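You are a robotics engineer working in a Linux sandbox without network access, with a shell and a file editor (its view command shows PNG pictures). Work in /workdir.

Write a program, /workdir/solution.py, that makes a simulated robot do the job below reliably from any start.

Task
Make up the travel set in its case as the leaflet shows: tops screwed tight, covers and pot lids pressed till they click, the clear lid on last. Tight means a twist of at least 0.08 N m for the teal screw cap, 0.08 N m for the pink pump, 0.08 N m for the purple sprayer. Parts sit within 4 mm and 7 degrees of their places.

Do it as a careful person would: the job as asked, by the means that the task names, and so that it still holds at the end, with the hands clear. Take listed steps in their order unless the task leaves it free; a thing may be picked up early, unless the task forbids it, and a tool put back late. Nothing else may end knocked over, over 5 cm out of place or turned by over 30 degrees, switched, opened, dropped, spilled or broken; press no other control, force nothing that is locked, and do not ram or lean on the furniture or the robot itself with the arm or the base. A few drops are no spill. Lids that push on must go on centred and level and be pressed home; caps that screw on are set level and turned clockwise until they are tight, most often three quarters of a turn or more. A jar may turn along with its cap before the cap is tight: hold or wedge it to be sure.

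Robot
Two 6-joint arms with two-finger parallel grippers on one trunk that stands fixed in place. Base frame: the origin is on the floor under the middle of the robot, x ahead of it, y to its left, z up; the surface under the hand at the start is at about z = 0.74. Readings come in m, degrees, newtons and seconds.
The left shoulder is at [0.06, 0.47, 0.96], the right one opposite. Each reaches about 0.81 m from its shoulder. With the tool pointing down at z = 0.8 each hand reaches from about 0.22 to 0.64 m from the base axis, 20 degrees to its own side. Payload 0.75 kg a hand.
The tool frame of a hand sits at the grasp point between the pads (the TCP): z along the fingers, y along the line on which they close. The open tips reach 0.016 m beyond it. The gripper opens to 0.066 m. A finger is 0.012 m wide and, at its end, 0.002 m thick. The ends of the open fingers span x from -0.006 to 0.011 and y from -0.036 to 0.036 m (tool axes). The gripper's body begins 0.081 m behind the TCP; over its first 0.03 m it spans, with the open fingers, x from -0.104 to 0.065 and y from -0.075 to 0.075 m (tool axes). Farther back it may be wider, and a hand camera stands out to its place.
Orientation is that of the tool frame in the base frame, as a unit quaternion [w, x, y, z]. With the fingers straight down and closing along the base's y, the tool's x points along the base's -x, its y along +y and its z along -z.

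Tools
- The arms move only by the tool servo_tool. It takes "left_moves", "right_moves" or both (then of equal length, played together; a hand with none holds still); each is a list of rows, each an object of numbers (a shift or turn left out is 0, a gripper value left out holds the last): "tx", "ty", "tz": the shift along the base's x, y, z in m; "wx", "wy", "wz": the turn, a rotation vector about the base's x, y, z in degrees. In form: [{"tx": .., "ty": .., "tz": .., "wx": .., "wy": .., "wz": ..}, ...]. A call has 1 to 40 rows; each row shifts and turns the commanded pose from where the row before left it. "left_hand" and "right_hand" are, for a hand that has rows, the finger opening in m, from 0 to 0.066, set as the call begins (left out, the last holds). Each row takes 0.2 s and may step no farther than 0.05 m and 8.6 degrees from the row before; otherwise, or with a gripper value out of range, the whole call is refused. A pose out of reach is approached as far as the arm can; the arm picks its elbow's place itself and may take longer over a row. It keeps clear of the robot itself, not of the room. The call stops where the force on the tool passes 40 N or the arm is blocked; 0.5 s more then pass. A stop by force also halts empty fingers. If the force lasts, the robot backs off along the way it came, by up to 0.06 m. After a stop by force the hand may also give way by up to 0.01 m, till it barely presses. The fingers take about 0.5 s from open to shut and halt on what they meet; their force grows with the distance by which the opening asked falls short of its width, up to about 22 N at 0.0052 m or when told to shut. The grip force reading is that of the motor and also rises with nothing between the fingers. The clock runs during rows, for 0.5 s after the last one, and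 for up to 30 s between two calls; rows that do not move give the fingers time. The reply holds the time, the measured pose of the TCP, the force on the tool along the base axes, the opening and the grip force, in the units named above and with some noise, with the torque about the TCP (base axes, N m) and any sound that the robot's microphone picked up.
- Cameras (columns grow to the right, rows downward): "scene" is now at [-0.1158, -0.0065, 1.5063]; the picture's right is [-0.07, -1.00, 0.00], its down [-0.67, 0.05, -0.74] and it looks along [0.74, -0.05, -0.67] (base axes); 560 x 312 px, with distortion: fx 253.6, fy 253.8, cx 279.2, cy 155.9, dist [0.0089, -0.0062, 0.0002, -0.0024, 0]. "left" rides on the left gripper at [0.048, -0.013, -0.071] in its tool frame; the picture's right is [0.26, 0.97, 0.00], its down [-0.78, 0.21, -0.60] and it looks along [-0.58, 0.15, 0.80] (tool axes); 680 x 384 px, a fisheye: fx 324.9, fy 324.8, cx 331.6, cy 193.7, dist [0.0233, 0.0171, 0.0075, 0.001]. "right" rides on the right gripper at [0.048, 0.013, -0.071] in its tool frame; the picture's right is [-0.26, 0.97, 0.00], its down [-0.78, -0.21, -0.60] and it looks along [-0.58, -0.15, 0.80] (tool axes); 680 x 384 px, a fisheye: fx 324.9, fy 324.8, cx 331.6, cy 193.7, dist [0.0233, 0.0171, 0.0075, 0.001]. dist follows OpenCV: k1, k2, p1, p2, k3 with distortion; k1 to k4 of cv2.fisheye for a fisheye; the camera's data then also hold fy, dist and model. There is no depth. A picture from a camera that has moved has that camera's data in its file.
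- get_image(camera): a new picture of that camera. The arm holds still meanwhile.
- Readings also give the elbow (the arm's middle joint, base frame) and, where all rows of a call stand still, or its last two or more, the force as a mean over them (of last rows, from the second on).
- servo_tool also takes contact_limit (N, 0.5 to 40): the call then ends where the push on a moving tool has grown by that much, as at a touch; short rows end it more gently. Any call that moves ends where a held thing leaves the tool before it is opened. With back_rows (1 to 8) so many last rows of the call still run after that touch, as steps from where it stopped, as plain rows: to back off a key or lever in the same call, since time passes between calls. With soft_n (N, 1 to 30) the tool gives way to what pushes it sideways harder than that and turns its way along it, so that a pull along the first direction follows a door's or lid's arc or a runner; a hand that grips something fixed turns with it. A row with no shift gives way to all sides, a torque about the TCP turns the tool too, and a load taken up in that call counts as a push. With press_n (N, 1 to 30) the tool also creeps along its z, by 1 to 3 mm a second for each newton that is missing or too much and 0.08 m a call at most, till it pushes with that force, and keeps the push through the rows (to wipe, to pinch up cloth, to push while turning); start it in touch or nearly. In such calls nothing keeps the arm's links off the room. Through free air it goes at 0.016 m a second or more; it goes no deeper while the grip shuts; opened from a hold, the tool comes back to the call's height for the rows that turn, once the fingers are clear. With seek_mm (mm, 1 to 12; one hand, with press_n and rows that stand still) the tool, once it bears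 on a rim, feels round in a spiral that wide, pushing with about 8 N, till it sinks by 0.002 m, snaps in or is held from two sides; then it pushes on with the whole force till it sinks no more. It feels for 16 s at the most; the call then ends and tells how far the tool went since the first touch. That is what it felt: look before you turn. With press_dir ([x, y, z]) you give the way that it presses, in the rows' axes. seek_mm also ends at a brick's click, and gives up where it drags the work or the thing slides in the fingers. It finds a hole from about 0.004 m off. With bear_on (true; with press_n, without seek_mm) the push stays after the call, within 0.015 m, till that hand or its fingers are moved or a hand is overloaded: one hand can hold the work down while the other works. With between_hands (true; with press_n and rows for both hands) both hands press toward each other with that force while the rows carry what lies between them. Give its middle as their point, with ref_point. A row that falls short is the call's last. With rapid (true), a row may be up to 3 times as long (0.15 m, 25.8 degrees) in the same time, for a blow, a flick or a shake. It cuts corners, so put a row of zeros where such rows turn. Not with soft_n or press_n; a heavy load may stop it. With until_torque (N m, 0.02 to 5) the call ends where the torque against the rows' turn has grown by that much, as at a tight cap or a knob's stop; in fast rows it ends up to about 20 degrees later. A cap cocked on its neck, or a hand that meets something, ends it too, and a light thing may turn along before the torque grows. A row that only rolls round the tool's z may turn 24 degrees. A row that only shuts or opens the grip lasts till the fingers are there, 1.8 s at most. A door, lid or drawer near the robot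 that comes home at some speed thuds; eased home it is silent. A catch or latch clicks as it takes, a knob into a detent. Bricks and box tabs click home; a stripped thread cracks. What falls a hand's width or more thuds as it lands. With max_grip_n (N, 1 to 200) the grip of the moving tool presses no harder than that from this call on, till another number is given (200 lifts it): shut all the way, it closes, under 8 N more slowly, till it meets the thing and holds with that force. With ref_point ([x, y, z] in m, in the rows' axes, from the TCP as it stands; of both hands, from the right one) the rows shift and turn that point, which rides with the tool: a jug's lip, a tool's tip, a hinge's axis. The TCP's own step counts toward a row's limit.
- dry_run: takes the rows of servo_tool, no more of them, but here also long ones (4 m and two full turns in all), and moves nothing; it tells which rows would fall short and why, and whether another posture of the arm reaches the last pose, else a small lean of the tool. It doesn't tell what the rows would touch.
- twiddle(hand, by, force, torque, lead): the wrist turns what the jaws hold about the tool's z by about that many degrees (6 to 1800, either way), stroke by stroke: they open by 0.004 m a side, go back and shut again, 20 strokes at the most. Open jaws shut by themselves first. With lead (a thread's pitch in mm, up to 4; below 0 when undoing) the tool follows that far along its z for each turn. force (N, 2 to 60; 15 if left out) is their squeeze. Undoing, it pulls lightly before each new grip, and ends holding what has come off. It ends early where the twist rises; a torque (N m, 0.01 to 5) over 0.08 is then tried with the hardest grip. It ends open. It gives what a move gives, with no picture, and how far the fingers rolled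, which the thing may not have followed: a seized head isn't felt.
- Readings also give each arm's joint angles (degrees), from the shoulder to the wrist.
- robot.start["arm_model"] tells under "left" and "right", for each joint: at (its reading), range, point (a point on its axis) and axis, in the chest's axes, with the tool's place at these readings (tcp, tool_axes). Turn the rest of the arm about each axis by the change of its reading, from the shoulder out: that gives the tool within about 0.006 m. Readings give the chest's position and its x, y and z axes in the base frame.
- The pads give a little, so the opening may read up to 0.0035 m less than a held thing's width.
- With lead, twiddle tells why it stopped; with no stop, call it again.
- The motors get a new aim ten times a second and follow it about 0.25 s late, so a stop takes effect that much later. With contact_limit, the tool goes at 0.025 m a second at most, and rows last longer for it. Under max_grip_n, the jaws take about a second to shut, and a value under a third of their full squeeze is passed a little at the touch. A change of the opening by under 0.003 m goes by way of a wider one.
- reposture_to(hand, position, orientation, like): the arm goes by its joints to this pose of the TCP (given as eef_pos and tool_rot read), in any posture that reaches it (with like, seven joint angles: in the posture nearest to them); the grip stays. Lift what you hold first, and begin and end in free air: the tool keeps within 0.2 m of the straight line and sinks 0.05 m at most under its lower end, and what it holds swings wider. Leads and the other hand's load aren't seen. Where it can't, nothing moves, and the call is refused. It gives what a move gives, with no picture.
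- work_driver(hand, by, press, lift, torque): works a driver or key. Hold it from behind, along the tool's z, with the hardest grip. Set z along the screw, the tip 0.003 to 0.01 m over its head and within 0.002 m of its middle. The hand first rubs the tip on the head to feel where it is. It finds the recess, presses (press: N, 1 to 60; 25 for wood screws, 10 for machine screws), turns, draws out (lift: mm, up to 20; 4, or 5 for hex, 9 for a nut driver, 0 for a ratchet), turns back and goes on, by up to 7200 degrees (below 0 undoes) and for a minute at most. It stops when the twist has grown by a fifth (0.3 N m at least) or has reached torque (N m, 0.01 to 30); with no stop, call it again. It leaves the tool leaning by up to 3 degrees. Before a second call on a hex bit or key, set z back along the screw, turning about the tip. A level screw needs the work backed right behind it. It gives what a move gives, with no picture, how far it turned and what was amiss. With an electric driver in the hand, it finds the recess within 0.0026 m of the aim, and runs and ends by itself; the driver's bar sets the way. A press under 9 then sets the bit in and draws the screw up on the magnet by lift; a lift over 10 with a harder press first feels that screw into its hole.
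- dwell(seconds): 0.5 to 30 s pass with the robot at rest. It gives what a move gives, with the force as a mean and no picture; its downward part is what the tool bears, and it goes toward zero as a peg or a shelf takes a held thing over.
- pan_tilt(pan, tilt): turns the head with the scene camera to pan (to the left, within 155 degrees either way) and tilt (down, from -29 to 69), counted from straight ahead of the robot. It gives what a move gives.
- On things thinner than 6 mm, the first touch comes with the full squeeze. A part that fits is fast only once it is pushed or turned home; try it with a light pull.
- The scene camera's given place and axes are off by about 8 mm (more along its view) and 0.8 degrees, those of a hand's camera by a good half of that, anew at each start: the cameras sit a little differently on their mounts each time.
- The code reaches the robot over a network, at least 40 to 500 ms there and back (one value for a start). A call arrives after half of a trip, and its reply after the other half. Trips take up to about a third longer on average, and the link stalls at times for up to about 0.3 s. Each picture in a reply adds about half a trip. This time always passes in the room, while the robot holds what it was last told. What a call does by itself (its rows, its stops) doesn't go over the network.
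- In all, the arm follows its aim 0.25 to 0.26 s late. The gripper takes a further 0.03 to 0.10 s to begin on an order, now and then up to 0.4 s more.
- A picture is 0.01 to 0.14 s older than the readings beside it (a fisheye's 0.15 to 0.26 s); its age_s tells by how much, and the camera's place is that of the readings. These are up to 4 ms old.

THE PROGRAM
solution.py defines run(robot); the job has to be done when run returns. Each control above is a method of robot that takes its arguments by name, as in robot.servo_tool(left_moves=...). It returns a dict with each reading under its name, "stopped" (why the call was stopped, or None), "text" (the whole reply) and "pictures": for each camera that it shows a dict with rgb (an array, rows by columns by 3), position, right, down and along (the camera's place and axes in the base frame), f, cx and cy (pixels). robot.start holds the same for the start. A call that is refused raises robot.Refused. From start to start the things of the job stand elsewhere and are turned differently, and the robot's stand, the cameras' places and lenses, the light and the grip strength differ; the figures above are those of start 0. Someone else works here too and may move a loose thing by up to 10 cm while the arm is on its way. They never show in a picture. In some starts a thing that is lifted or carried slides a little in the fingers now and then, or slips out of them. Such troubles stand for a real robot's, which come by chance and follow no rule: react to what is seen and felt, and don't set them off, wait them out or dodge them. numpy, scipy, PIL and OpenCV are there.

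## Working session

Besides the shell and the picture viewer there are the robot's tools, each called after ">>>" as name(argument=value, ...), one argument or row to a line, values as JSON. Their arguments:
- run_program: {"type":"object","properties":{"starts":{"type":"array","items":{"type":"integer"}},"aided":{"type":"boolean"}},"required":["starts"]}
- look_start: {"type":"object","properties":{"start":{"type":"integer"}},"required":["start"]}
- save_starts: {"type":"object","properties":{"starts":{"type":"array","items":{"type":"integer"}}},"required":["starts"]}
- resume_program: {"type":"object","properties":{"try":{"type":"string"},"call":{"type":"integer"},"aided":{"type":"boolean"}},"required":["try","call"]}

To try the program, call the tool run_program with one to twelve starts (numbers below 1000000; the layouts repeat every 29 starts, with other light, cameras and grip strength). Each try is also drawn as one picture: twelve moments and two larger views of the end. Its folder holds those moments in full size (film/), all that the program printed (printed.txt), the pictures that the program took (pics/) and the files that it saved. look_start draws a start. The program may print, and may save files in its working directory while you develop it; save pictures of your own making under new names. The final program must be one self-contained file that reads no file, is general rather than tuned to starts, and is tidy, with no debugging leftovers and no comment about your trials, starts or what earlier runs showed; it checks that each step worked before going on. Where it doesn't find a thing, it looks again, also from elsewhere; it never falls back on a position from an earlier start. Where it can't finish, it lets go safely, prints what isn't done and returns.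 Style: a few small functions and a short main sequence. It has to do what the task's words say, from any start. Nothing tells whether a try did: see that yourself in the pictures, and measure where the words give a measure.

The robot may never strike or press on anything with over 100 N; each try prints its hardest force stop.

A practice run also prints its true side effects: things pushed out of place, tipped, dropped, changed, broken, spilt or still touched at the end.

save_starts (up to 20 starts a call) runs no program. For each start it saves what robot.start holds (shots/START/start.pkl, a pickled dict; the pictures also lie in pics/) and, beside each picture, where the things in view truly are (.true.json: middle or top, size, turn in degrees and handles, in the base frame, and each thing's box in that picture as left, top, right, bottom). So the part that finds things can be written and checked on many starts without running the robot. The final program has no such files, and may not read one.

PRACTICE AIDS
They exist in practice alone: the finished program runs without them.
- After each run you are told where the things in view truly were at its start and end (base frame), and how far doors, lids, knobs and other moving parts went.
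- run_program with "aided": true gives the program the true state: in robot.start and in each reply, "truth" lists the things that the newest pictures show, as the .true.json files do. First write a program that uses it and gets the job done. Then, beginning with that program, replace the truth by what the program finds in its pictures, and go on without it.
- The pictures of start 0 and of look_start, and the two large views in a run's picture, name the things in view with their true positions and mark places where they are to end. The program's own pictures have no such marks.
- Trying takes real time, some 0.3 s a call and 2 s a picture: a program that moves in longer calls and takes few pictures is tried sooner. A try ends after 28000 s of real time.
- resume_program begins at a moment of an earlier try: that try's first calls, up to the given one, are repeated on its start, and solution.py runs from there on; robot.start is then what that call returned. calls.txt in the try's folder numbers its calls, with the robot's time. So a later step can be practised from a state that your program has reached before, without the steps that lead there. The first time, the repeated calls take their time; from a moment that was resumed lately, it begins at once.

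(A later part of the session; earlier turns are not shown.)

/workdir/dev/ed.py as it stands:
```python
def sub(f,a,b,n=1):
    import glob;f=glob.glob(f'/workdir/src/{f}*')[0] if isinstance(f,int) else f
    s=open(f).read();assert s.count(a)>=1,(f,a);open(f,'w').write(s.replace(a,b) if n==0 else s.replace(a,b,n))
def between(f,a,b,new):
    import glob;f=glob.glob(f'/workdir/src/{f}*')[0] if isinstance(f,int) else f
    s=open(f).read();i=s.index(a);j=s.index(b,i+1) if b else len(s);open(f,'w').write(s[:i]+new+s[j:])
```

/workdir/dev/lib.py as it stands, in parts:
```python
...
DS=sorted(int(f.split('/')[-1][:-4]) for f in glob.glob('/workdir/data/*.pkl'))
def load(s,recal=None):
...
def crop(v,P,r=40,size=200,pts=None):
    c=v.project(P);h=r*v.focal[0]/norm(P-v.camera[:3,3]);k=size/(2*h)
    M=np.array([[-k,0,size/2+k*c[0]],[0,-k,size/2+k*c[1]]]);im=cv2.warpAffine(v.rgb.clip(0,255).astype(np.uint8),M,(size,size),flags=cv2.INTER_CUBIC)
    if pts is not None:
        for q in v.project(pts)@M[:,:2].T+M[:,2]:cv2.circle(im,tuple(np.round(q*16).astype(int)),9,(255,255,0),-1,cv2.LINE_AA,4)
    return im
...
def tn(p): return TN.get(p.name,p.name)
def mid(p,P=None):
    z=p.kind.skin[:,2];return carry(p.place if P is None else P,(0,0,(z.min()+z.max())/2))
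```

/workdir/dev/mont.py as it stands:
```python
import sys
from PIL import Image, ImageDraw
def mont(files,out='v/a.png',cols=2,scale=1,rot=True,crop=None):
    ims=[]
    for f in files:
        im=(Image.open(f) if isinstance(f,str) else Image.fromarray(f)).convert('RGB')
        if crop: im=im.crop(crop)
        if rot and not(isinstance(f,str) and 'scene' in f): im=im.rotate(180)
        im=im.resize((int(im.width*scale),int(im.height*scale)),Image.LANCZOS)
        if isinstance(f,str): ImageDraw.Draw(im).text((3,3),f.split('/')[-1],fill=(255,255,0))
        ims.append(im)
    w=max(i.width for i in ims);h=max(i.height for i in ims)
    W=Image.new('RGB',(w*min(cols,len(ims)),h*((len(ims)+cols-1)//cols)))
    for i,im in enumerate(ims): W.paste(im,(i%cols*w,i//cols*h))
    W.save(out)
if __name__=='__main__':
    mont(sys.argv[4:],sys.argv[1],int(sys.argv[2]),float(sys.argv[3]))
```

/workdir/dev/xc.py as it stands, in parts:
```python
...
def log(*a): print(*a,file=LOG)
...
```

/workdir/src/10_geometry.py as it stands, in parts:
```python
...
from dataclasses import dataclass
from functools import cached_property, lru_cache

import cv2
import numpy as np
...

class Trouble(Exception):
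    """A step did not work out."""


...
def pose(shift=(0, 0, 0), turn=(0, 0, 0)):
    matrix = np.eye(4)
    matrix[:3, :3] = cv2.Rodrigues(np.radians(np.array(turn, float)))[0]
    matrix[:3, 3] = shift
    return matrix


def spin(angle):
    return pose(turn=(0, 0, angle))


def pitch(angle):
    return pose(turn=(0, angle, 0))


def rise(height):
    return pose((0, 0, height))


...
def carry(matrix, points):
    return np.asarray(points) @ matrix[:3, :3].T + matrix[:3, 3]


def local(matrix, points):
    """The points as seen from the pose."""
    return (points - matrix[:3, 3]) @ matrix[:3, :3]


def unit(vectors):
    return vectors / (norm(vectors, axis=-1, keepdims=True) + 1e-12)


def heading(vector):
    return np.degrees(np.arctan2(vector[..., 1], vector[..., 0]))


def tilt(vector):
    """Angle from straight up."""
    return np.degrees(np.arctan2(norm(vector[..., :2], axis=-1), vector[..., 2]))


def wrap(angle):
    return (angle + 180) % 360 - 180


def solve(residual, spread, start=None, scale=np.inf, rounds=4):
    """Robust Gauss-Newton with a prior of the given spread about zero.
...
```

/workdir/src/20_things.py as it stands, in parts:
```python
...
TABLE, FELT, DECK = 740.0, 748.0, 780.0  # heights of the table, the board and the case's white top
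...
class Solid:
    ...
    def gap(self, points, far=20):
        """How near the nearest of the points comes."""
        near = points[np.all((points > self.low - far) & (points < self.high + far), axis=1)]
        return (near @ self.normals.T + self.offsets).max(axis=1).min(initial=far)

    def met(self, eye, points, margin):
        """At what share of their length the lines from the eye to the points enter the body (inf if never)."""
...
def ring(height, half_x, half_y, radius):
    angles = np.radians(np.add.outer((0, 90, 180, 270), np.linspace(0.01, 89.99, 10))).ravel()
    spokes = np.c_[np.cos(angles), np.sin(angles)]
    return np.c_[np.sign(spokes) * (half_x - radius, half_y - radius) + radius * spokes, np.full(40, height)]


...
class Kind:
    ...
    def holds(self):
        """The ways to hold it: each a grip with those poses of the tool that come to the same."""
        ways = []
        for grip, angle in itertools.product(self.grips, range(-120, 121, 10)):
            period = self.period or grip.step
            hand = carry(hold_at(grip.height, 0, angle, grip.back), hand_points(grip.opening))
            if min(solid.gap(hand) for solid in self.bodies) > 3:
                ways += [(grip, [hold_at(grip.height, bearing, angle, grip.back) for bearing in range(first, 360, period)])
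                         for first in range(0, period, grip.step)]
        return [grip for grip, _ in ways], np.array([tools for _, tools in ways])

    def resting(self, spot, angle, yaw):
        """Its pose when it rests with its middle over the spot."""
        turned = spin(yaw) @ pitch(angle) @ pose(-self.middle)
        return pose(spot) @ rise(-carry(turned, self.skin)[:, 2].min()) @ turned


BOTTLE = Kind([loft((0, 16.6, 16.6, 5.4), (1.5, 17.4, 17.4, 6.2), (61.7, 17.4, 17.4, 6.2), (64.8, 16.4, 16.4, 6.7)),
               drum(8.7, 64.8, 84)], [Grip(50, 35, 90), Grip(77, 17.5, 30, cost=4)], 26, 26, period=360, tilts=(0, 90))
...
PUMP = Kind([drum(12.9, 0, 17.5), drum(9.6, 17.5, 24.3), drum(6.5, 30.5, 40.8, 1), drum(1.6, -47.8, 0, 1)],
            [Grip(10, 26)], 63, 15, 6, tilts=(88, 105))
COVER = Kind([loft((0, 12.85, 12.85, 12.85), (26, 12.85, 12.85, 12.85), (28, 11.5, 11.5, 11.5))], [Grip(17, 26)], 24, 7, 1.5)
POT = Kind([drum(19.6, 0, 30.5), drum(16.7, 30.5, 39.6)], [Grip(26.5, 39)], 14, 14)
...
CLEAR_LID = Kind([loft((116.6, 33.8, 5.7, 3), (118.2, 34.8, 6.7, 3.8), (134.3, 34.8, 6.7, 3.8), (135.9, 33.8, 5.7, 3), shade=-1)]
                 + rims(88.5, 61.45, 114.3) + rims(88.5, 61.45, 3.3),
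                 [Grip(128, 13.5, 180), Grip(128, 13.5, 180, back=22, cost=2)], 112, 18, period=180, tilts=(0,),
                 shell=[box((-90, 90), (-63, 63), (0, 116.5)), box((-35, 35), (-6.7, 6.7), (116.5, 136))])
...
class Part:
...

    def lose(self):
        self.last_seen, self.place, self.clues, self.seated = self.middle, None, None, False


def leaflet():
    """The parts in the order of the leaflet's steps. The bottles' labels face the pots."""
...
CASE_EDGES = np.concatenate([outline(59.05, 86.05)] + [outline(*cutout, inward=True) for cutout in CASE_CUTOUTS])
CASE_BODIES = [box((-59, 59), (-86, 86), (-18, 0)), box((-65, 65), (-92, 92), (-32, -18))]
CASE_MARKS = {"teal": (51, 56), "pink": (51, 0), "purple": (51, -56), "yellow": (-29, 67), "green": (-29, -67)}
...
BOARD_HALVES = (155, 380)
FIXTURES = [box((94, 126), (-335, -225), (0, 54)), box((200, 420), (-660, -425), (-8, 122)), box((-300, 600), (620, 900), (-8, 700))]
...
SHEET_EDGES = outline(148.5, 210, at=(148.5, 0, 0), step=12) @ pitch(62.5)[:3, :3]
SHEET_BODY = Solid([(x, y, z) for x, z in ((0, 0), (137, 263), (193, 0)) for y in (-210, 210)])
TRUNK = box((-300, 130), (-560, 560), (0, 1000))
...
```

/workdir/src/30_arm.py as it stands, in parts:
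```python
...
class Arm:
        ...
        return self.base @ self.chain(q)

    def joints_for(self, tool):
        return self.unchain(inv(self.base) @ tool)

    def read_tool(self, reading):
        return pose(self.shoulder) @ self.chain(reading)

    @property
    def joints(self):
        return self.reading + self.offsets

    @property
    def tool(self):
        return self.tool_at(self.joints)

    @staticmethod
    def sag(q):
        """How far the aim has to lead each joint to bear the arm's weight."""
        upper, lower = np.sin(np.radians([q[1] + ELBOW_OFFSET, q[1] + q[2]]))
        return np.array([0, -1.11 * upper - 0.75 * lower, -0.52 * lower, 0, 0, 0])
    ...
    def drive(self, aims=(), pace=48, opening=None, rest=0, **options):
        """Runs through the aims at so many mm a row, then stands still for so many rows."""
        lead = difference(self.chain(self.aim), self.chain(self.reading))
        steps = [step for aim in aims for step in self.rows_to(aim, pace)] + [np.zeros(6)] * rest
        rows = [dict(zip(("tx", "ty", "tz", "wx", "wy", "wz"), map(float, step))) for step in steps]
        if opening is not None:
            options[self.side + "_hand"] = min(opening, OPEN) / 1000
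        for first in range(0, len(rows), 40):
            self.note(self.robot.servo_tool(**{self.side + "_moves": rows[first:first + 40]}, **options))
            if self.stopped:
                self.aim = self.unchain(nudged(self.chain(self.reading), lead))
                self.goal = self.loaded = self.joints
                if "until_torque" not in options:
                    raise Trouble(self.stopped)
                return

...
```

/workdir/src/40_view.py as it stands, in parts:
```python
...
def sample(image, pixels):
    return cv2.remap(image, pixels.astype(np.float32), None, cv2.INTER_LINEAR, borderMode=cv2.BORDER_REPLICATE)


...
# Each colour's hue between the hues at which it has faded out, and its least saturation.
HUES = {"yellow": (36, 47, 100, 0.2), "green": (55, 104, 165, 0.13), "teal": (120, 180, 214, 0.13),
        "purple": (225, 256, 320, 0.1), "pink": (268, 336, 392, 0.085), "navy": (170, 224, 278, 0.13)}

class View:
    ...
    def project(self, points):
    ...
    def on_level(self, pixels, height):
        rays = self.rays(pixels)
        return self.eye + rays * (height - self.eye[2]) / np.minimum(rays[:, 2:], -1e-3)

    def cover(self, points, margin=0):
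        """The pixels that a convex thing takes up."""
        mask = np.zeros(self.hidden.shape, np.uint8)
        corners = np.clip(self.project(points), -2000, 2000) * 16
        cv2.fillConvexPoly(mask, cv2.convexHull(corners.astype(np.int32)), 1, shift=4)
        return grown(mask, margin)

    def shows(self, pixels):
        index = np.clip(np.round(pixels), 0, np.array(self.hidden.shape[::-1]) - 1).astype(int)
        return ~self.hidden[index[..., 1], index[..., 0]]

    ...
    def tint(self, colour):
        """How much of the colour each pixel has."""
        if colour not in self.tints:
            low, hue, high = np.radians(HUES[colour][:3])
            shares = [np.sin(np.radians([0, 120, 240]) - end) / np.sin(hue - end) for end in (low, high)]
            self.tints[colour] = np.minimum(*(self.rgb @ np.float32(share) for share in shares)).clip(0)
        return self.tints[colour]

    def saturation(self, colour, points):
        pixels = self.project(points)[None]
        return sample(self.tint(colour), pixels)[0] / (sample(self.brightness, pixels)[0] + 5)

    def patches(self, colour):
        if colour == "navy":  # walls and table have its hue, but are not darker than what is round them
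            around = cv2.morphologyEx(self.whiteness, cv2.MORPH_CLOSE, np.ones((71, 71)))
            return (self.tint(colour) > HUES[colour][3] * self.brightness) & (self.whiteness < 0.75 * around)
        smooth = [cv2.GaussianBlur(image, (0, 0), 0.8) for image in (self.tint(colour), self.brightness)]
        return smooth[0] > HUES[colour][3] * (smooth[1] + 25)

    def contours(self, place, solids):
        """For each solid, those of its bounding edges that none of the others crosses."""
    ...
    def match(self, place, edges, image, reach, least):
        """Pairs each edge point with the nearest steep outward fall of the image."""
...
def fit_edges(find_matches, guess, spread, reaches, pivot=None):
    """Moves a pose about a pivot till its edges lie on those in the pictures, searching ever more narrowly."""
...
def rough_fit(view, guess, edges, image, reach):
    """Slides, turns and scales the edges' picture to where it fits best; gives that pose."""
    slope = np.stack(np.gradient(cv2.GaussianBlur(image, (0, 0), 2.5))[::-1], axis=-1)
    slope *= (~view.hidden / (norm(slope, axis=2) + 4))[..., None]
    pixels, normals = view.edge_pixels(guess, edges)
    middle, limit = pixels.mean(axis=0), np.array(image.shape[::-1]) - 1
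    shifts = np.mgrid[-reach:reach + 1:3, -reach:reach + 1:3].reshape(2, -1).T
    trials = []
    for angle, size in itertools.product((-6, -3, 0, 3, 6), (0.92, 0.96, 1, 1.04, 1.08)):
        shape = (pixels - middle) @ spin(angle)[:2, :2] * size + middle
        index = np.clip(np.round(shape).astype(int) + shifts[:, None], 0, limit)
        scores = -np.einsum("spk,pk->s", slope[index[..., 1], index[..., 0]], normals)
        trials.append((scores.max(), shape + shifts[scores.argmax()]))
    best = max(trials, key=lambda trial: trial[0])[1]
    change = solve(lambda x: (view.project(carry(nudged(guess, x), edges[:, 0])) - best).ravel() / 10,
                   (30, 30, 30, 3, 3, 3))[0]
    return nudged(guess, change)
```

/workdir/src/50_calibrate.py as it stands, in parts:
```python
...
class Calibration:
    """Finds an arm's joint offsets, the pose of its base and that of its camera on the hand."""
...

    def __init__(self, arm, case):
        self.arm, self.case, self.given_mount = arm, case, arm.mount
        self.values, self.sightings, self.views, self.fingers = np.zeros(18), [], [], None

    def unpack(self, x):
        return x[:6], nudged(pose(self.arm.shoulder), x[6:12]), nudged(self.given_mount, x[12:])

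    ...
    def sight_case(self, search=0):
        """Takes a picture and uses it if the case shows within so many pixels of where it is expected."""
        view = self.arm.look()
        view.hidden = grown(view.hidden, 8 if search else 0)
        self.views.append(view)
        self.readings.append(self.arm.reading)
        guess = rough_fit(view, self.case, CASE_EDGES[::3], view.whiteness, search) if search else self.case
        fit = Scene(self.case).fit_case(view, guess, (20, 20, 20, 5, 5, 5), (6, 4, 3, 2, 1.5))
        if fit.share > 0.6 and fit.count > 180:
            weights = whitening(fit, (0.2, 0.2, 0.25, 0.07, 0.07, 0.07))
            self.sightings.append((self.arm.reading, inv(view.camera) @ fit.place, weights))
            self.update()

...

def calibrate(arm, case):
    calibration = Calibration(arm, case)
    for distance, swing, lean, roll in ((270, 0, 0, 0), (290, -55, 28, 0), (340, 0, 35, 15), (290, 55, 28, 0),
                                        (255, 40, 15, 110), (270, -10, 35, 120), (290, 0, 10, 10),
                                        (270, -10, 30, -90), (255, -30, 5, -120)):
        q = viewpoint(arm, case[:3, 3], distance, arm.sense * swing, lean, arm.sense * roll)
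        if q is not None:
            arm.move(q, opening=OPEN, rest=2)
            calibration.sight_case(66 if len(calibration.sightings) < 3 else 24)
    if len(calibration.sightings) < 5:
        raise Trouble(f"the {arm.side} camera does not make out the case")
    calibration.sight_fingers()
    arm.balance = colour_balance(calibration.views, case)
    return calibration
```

```bash
cd /workdir && cat > src/60_scene.py <<'E'
# ---------------------------------------------------------------- what is where

class Scene:
    """What is known of the things on the table."""

    def __init__(self, case, sheet):
        self.case, self.sheet, self.parts = case, sheet, leaflet()
        self.board = case @ pose((-40, 0, FELT - DECK))

    @property
    def missing(self):
        return [part for part in self.parts if part.place is None]

    def move_case(self, case):
        self.case = pose(np.r_[case[:2, 3], DECK], (0, 0, heading(case[:, 0])))
        for part in self.parts:
            part.place = self.case @ part.seat if part.seated else part.place

    def furniture(self):
        return [(self.board, solid) for solid in FIXTURES] + [(self.sheet, SHEET_BODY), (np.eye(4), TRUNK)]

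    def bodies(self, but=()):
        """Pose and solid of everything that stands on the table."""
        things = [(part.place, solid) for part in self.parts if part.place is not None and part not in but for solid in part.kind.bodies]
        return things + [(self.case, solid) for solid in CASE_BODIES if solid not in but] + self.furniture()

    def floor(self, points, margin=0):
        """The height of the table or the board under the points."""
        on_board = np.all(np.abs(local(self.board, points)[..., :2]) < np.add(BOARD_HALVES, margin), axis=-1)
        return np.where(on_board, FELT, TABLE)

    def headroom(self, points, margin=0):
        return (points[..., 2] - self.floor(points, margin)).min(axis=-1)

    def gaps(self, points, but=(), far=20):
        """How near the points come to each of the things about them."""
        low, high, gaps = points.min(axis=0), points.max(axis=0), [far]
        for place, solid in self.bodies(but):
            middle = carry(place, solid.middle)
            if norm(middle - np.clip(middle, low, high)) < solid.radius + far:
                gaps.append(solid.gap(local(place, points), far))
        return np.array(gaps)

    def clear(self, points, but, margin):
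        """Whether the points keep off everything, and stay above whatever has not been found."""
        unseen = max([part.kind.bodies[-1].high[2] for part in self.missing], default=0)
        return points[:, 2].min() > FELT + unseen + margin and self.gaps(points, but, margin).min() >= margin

    def in_sight(self, view, points, but):
        seen = view.shows(view.project(points))
        for place, solid in self.bodies(but):
            seen[seen] = solid.met(local(place, view.eye), local(place, points[seen]), 0.5) > 1
        return seen

    def fit_case(self, view, guess, spread, reaches):
        edges = CASE_EDGES[self.in_sight(view, carry(self.case, CASE_EDGES[:, 0]), CASE_BODIES + self.parts[-1:])]
        return fit_edges(lambda place, reach: [view.match(place, edges, view.whiteness, reach, 4)], guess, spread, reaches)

    def fit_sheet(self, views):
        self.sheet = fit_edges(lambda place, reach: [view.match(place, SHEET_EDGES, view.whiteness, reach, 8) for view in views],
                               self.sheet, (20, 20, 0.01, 0.01, 0.01, 3), (20, 12, 6, 3)).place

    def fit(self, part, views, guess, spread, reaches, pivot=None):
        """Fits a part's pose to the pictures. The spread holds for the pivot's frame, else for its middle."""
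        pivot = pose(carry(guess, part.kind.middle)) if pivot is None else pivot

        def find(place, reach):
            matches = []
            for view in views:
                solids, edges = zip(*view.contours(place, part.kind.solids))
                seen = self.in_sight(view, carry(place, np.concatenate(edges)[:, 0]), [part])
                for solid, own, shown in zip(solids, edges, np.split(seen, np.cumsum([len(own) for own in edges]))):
                    image = solid.shade * view.whiteness if solid.shade else view.tint(part.colour)
                    matches.append(view.match(place, own[shown], image, reach, 2))
            return matches

        return fit_edges(find, guess, spread, reaches, pivot)

    def fit_resting(self, part, views, guess, reaches):
        """Fits a part that rests somewhere. If it is nearly flat on an even floor, it is quite so."""
        fit, kind = self.fit(part, views, guess, (8, 8, 5 if len(views) > 2 else 0.3, 8, 8, 15), reaches), part.kind
        skin, up = carry(fit.place, kind.skin), fit.place[2, :3]
        even = self.floor(skin, 3).max() == self.floor(skin, -3).min()
        flat = up * (np.abs(up) > (0.18 if even else 2 / kind.bodies[0].radius))
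        place = fit.place @ pose(kind.middle, np.degrees(np.cross(flat, up))) @ pose(-kind.middle)
        hover = self.headroom(carry(place, kind.skin))
        if abs(hover) > 4:
            return fit
        return self.fit(part, views, rise(-hover) @ place, (3, 3, 0.01, 0.01, 0.01, 3), reaches[-2:])


def spot_sheet(view, case):
    """The pose behind the case at which the leaflet's outline stands out most."""
    shifts, trials = np.mgrid[110:260:4, -160:220:4, 0:1].reshape(3, -1).T[:, None], []
    for yaw in range(-16, 17, 2):
        place = case @ pose((0, 0, TABLE - DECK), (0, 0, yaw))
        inside, outside = (sample(view.whiteness, view.project(carry(place, SHEET_EDGES[:, 0] + step * SHEET_EDGES[:, 2]) + shifts))
                           for step in (-8, 8))
        scores = (inside - outside).mean(axis=1)
        trials.append((scores.max(), pose(shifts[scores.argmax(), 0]) @ place))
    return max(trials, key=first)[1]


# ---------------------------------------------------------------- telling the parts

def blobs(scene, views, colour):
    """The patches of a colour that no known thing accounts for, the largest first."""
    known = [carry(part.place, solid.points) for part in scene.parts if part.colour == colour and part.place is not None
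             for solid in part.kind.solids if solid.shade < 1]
    if colour in CASE_MARKS:
        known.append(carry(scene.case @ pose(CASE_MARKS[colour] + (0,)), ring(0, 8, 18, 0)))
    found = []
    for view in views:
        mask = view.patches(colour) & ~view.hidden
        for points in known:
            mask &= ~view.cover(points, 3)
        mask = cv2.morphologyEx(mask.astype(np.uint8), cv2.MORPH_OPEN, np.ones((3, 3)))
        for blob in cv2.findContours(mask, cv2.RETR_EXTERNAL, cv2.CHAIN_APPROX_SIMPLE)[0]:
            if cv2.contourArea(blob) > 150:
                feet = view.on_level(blob, TABLE)
                if all(solid.met(local(place, view.eye), local(place, feet), 3).max() > 1 for place, solid in scene.furniture()):
                    found.append((view, blob[:, 0]))
    return sorted(found, key=lambda pair: -cv2.contourArea(pair[1]))


def guesses(scene, kind, view, blob):
    """The resting poses whose silhouettes are most like the blob."""
    corner, size = np.reshape(cv2.boundingRect(blob), (2, 2)) + [[-20], [40]]
    wanted = cv2.fillPoly(np.zeros(size[::-1], np.uint8), [blob - corner], 1)
    middle, trials = np.argwhere(wanted).mean(axis=0)[::-1] + corner, []
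    for angle in kind.tilts:
        rest = kind.resting((0, 0, 0), angle, 0)
        height = carry(rest, kind.middle)[2]
        on_case = CASE_BODIES[0].gap(local(scene.case, view.on_level(middle, DECK + height)) - (0, 0, height + 1)) < 0
        level = DECK if on_case else scene.floor(view.on_level(middle, FELT + height)[0])
        spot = view.on_level(middle, level + height)[0] - (0, 0, height)
        for yaw in range(0, 360 if angle % 180 else {BOTTLE: 90, CLEAR_LID: 180}.get(kind, 1), 15 if angle else 6):
            place, drawn = pose(spot, (0, 0, yaw)) @ rest, np.zeros_like(wanted)
            for solid in kind.solids[:1 if kind.shell else 2]:
                pixels = np.round(view.project(carry(place, solid.points)) - corner)
                cv2.fillConvexPoly(drawn, cv2.convexHull(pixels.astype(np.int32)), 1)
            trials.append((np.sum(drawn & wanted) / np.sum(drawn | wanted), place))
    chosen, least = [], max(0.66, max(trials, key=first)[0] - 0.14)
    for likeness, place in sorted(trials, key=first, reverse=True):
        if likeness > least and all(place[:3, 2] @ other[:3, 2] < 0.5 for other in chosen):
            chosen.append(place)
    return chosen[:5]


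def witnesses(scene, part, views, place):
    """The pictures that would show the part at that place, the nearest first."""
    middle = carry(place, [part.kind.middle])
    return sorted((view for view in views if scene.in_sight(view, middle, [part])[0]), key=lambda view: norm(view.eye - middle))


def recognise(scene, colour, views):
    """Looks for the missing parts of a colour in the pictures and notes the poses of those that show."""
    parts, finds = [part for part in scene.missing if part.colour == colour], []
    for view, blob in blobs(scene, views, colour) if parts else ():
        sure = {part: view.project(carry(fit.place, part.kind.middle)) for fit, part in finds if fit.share > 0.85}
        if any(cv2.pointPolygonTest(blob, pixel, True) > -3 for pixel in sure.values()):
            continue
        for part in parts:
            for guess in guesses(scene, part.kind, view, blob):
                nearest = witnesses(scene, part, views, guess)[:4]
                if len(nearest) > 1:
                    finds.append((scene.fit_resting(part, nearest, guess, (12, 8, 5, 3, 3)), part))
    for fit, part in sorted(finds, key=lambda find: -find[0].share):
        if part.place is None and fit.share > 0.65 and scene.gaps(carry(fit.place, [part.kind.middle]), CASE_BODIES).min() > 5:
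            part.place = fit.place
            read_way_round(scene, part, views)


def label_clue(scene, part, view, place):
    """Above zero if the bottle's label shows on the side where this pose has it, below if that is plain."""
    face = place @ pose((17.4, 0, 45))
    points, eye = carry(face, np.mgrid[0:1, -8:9:4, -8:9:4].reshape(3, -1).T), local(face, view.eye)
    if unit(eye)[0] < 0.3 or norm(eye) > 450 or not scene.in_sight(view, points, [part]).all():
        return 0
    return 0.5 - np.mean(view.saturation(part.colour, points) > 1.8 * HUES[part.colour][3])


def mouth_clue(scene, part, view, place):
    """Above zero if a round part's upper end looks as it should at this pose: open for a pot, else closed."""
    radius, _, length = part.kind.solids[-1].high
    top = place @ rise(length)
    inside, rim = (np.concatenate([ring(0, *[share * radius] * 3) for share in shares]) for shares in ((0.3, 0.6), (0.87,)))
    eye = local(top, view.eye)
    if unit(eye)[2] < 0.3 or norm(eye) > 450 or scene.in_sight(view, carry(top, inside), [part]).mean() < 0.9:
        return 0
    if part.kind is COVER:  # it is see-through, and paler at its mouth
        near, far = (np.median(view.saturation(part.colour, carry(end, inside))) + 0.01 for end in (top, place))
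        closed = near / far / 1.13
    else:
        middle, edge = (sample(view.brightness, view.project(carry(top, points))[None]) + 1 for points in (inside, rim))
        closed = np.percentile(middle, 20) / np.median(edge) / 0.72
    return np.clip(np.log(closed), -0.35, 0.35) * (-1 if part.kind is POT else 1) * unit(eye)[2] * 400 / max(norm(eye), 200)


def read_way_round(scene, part, views):
    """Gathers clues to which way round a part is, and turns its frame to the likeliest."""
    if part.kind is BOTTLE:
        clue, places = label_clue, [part.place @ spin(90 * side) for side in range(4)]
    elif part.kind not in (PUMP, CLEAR_LID):
        clue, places = mouth_clue, [part.place, part.place @ rise(part.kind.solids[-1].high[2]) @ pitch(180)]
    else:
        part.clues = np.array([1, 0])
        return
    clues = [0.1 * place[2, 2] for place in places] if part.clues is None else part.clues
    clues = np.add(clues, [sum(clue(scene, part, view, place) for view in views) for place in places])
    part.place, part.clues = places[clues.argmax()], np.roll(clues, -clues.argmax())


E
python - <<'E'
exec(open('dev/ed.py').read())
sub(10,"from functools import cached_property, lru_cache\n","from functools import cached_property, lru_cache\nfrom operator import itemgetter\n")
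sub(10,"\n\nclass Trouble","\nfirst = itemgetter(0)\n\n\nclass Trouble")
sub(10,'''def wrap(angle):
    return (angle + 180) % 360 - 180


''','')
sub(20,"for bearing in range(first, 360, period)])\n                         for first in","for bearing in range(start, 360, period)])\n                         for start in")
sub(30,"for first in range(0, len(rows), 40):","for start in range(0, len(rows), 40):");sub(30,"rows[first:first + 40]","rows[start:start + 40]")
sub(40,"key=lambda trial: trial[0]","key=first");sub(50,"key=lambda trial: trial[0]","key=first")
sub(20,'''    def lose(self):''','''    @property
    def doubtful(self):
        return self.clues[0] - self.clues[1:].max() < 0.4

    def lose(self):''')
sub(40,'''HUES = {"yellow": (36, 47, 100, 0.2), "green": (55, 104, 165, 0.13), "teal": (120, 180, 214, 0.13),
        "purple": (225, 256, 320, 0.1), "pink": (268, 336, 392, 0.085), "navy": (170, 224, 278, 0.13)}''','''HUES = {"navy": (170, 224, 278, 0.13), "teal": (120, 180, 214, 0.13), "pink": (268, 336, 392, 0.085),
        "purple": (225, 256, 320, 0.1), "yellow": (36, 47, 100, 0.2), "green": (55, 104, 165, 0.13)}''')
between(50,"    def __init__(self, arm, case)","    def unpack",'''    def __init__(self, arm, scene):
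        self.arm, self.scene, self.case, self.given_mount = arm, scene, scene.case, arm.mount
        self.values, self.sightings, self.fingers = np.zeros(18), [], None
        self.views, self.readings = [], []

''')
sub(50,"Scene(self.case).fit_case","self.scene.fit_case")
sub(50,"def calibrate(arm, case):\n    calibration = Calibration(arm, case)","def calibrate(arm, scene):\n    calibration, case = Calibration(arm, scene), scene.case")
E
cat >> dev/lib.py <<'E'
def wrap(a): return (a+180)%360-180
E
cat > dev/b3.py <<'E'
exec(open('dev/lib.py').read())
import time
for s in ([int(x) for x in sys.argv[1:]] or DS):
    V,case,T,sv,A=load(s);sc=Scene(case,spot_sheet(sv,case));vs=[v for v in V if v.tag in('survey','cal')];t0=time.time();out=[];mn=1
    e0=carry(sc.sheet,(96,0,133))-T['travel set leaflet']['c'];sc.fit_sheet(vs);e1=carry(sc.sheet,(96,0,133))-T['travel set leaflet']['c']
    for col in HUES:recognise(sc,col,vs)
    for p in sc.parts:
        t=T[tn(p)]
        if p.place is None:out.append(f"  MISSING {p.name} {t['c']}");continue
        e=mid(p)-t['c'];tl=tilt(p.place[:,2]);dt=abs(tl-t['tilt']);dy=wrap(heading(p.place[:,0])-t['yaw']) if p.kind is BOTTLE and tl<40 else 0
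        if norm(e)>3.5 or dt>7 or p.doubtful or abs(dy)>8 or(tl>50 and p.kind is not PUMP):out.append(f"  {p.name} {e.round(1)} tilt {t['tilt']} {tl:.0f} dy {dy:.0f} {p.clues}")
    print(s,'%.0fs'%(time.time()-t0),e0[:2].round(),e1[:2].round());print(*out,sep='\n')
    pickle.dump(([(p.place,p.clues) for p in sc.parts],sc.sheet),open(f'data/sc{s}.pk','wb'))
E
export OMP_NUM_THREADS=1; (python dev/b3.py 0 1 6 8 9 > /tmp/o1 2>&1 & python dev/b3.py 13 14 16 18 21 25 > /tmp/o2 2>&1; wait); cat /tmp/o1 /tmp/o2
```

```text
0 14s [18.  2.] [ 6. -0.]
  teal bottle [0.1 0.3 0. ] tilt 0 0 dy -91 [ 1.1 -0.9  0.1  0.1]
  MISSING pink bottle [622. 375. 790.]
  purple bottle [ 0.2 -0.3  0. ] tilt 0 0 dy -89 [ 1.1 -0.4 -0.4 -2.9]
  pink cover [0.4 0.1 0. ] tilt 0 180 dy 0 [-0.1  -0.51]
  purple cover [0.3 0.1 0. ] tilt 0 0 dy 0 [-0.09 -0.1 ]
1 13s [8. 1.] [ 5. -0.]
  teal bottle [ 0.2 -0.2  0. ] tilt 0 0 dy -89 [ 2.1 -3.4 -0.4 -0.9]
  pink bottle [0.3 0.  0. ] tilt 0 0 dy -89 [ 1.1 -0.4  0.1  0.1]
  purple bottle [1.1 0.6 0.4] tilt 90 90 dy 0 [-0.  -0.  -1.5 -1. ]
  MISSING pink cover [ 600. -296.  762.]
  purple cover [ 0.1 -0.   0. ] tilt 0 180 dy 0 [-0.1  -0.63]
6 15s [16. -2.] [ 5. -1.]
  teal bottle [ 0.4 -0.4  0. ] tilt 0 0 dy -90 [ 4.6  0.1 -0.4 -0.4]
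  pink bottle [1.1 0.1 0.4] tilt 90 90 dy 0 [ 1.  -0.  -0.  -0.5]
  purple bottle [ 0.1 -0.4  0. ] tilt 0 0 dy -90 [ 1.1 -2.9 -0.4 -0.4]
  pink cover [0.2 0.1 0. ] tilt 0 180 dy 0 [-0.1  -1.17]
  purple cover [ 0.1 -0.1  0. ] tilt 0 0 dy 0 [ 0.02 -0.1 ]
8 11s [38. -4.] [ 8. -1.]
  teal bottle [ 0.1 -0.1  0. ] tilt 0 0 dy -90 [ 1.6  0.1 -0.4 -0.9]
  pink bottle [ 0.2 -0.2  0. ] tilt 0 0 dy -90 [ 0.6 -0.9 -0.9 -0.9]
  purple bottle [ 0.6 -0.2  0.4] tilt 90 90 dy 0 [-0. -0. -1. -0.]
  pink cover [ 0.3 -0.6 -0.2] tilt 90 90 dy 0 [ 0.   -0.61]
  purple cover [ 0.9 -0.2  0. ] tilt 0 0 dy 0 [ 0.07 -0.1 ]
9 14s [17.  3.] [5. 0.]
  teal bottle [-0.  -0.3  0. ] tilt 0 0 dy -89 [ 5.6  0.1 -0.9 -1.9]
  pink bottle [-0.4 -0.4  0. ] tilt 0 0 dy 0 [ 0.1  0.1 -0.9  0.1]
  purple bottle [-0.  -0.7  0. ] tilt 0 0 dy -91 [0.6 0.1 0.1 0.1]
  MISSING pink pump [ 601. -168.  760.]
  pink cover [-0.3  1.5 -0.2] tilt 90 90 dy 0 [-0.   -0.36]
  purple cover [-0.4  0.1 -0. ] tilt 0 180 dy 0 [-0.1  -0.86]
13 28s [6. 5.] [ 5. -1.]
  teal bottle [0.2 0.5 0. ] tilt 0 0 dy -90 [ 0.6 -0.9 -3.9  0.1]
  pink bottle [0.6 0.3 0.4] tilt 90 90 dy 0 [ 1. -0. -0. -0.]
  purple bottle [ 0.2 -0.   0. ] tilt 0 0 dy -90 [ 1.1 -3.4 -0.9 -0.4]
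  pink cover [ 0.2  0.3 -0. ] tilt 0 0 dy 0 [ 0.01 -0.1 ]
  purple cover [-0.   1.8 -0.2] tilt 90 90 dy 0 [-0.   -0.36]
14 15s [10.  1.] [ 5. -2.]
  teal bottle [ 0.1  0.2 -0. ] tilt 0 0 dy -89 [ 5.1 -1.9 -0.4 -0.9]
  pink bottle [-0.2 -0.6  0. ] tilt 0 0 dy -91 [ 4.6 -0.4 -0.4 -0.9]
  purple bottle [-0.   0.5 -1. ] tilt 90 90 dy 0 [ 0. -1. -1.  0.]
  teal screw cap [ 0.8 -0.6 -0.1] tilt 90 90 dy 0 [ 0. -0.]
  pink cover [ 0.3 -0.3  0. ] tilt 0 180 dy 0 [-0.1  -0.12]
16 13s [10. -3.] [ 6. -0.]
  teal bottle [0.2 1.2 0. ] tilt 0 0 dy -180 [ 0.1  0.1 -0.9  0.1]
  pink bottle [-0.3  0.2  0. ] tilt 0 0 dy -90 [ 0.6 -1.4 -2.9  0.1]
  purple bottle [-0.5 -0.4  0.4] tilt 90 90 dy 0 [-0.  -0.  -0.5 -0. ]
  pink cover [ 0.1  0.2 -0.1] tilt 90 90 dy 0 [-0.   -0.28]
  purple cover [-0.3  0.4 -0.1] tilt 89 90 dy 0 [-0.   -0.07]
  yellow pot [-0.3  4.5 -5.3] tilt 21 1 dy 0 [ 0.39 -0.1 ]
18 16s [48. -3.] [14. -5.]
  teal bottle [ 0.1 -0.1 -0. ] tilt 0 0 dy -86 [ 1.6 -5.9 -1.4  0.1]
  pink bottle [-0.4 -0.2  0. ] tilt 0 0 dy -90 [ 0.1 -0.9 -2.9 -4.9]
  purple bottle [-1.  -0.6  0. ] tilt 0 0 dy -90 [ 0.1  0.1  0.1 -0.9]
  teal screw cap [-0.8  0.2  0.4] tilt 89 20 dy 0 [ 0.67 -0.09]
  pink cover [-0.7  0.3 -0.6] tilt 89 90 dy 0 [ 0.   -0.38]
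  purple cover [0.  0.2 0. ] tilt 0 180 dy 0 [-0.1  -0.19]
  yellow pot [ 0.3  0.2 -4.8] tilt 0 2 dy 0 [ 4.3 -0.1]
21 23s [11. 10.] [ 5. -1.]
  teal bottle [-0.1  0.3  0. ] tilt 0 0 dy -90 [ 0.1 -0.4 -0.9 -2.9]
  pink bottle [ 0.1  0.6 -0. ] tilt 0 0 dy -89 [0.6 0.1 0.1 0.1]
  purple bottle [0.6 0.  0. ] tilt 0 0 dy -1 [ 0.1  0.1 -0.9  0.1]
  pink cover [-0.1  0.2 -0.5] tilt 89 90 dy 0 [ 0.   -0.35]
  purple cover [ 0.3 -0.9 -0. ] tilt 0 0 dy 0 [-0.06 -0.1 ]
25 14s [13.  5.] [ 6. -0.]
  teal bottle [ 0.3  0.5 -0. ] tilt 0 0 dy -90 [ 5.6  -4.36  0.1  -0.4 ]
  pink bottle [-0.1  0.2  0. ] tilt 0 0 dy -89 [ 1.1 -4.4  0.1 -0.4]
  purple bottle [0.5 0.6 0.4] tilt 90 90 dy 0 [ 1.5 -0.  -0.  -0. ]
  pink cover [ 0.4 -0.1 -0. ] tilt 0 180 dy 0 [-0.1 -2. ]
  purple cover [ 0.  -0.4 -0. ] tilt 0 0 dy 0 [ 0.3 -0.1]
  green pot [-0.1  0.1 -7.5] tilt 0 1 dy 0 [ 2.2 -0.1]
```

```bash
cd /workdir && cat > dev/b7.py <<'E'
exec(open('dev/lib.py').read())
A_,B_=[],[]
for s in DS:
    V,case,T,sv,A=load(s);P,sh=pickle.load(open(f'data/sc{s}.pk','rb'));sc=Scene(case,sh)
    for p,(pl,c) in zip(sc.parts,P):p.place=pl
    for p in sc.parts:
        if p.kind is not COVER or p.place is None:continue
        up=T[tn(p)]['tilt']<40
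        for v in witnesses(sc,p,V,p.place)[:(2 if up else 4)]:
            near,far=sorted([p.place@rise(28),p.place@pitch(180)],key=lambda e:norm(e[:3,3]-v.eye));e=local(near,v.eye)
            ins=np.concatenate([ring(0,*[k*12.85]*3) for k in(.3,.6)])
            sn,sf,sm=(np.median(v.saturation(p.colour,carry(E,ins))) for E in(near,far,p.place@rise(14)))
            im=crop(v,mid(p),26,140,carry(near,[(0,0,0)]))
            cv2.putText(im,'f%.2f d%d'%(unit(e)[2],norm(e)),(2,12),0,.42,(255,255,255));cv2.putText(im,'%.2f %.2f %.2f'%(sn,sm,sf),(2,134),0,.42,(255,255,255));(A_ if up else B_).append(im)
mont(A_[:20]+B_,'v/a.png',10,1,False)
E
python dev/b7.py
```

```text
(no output)
```

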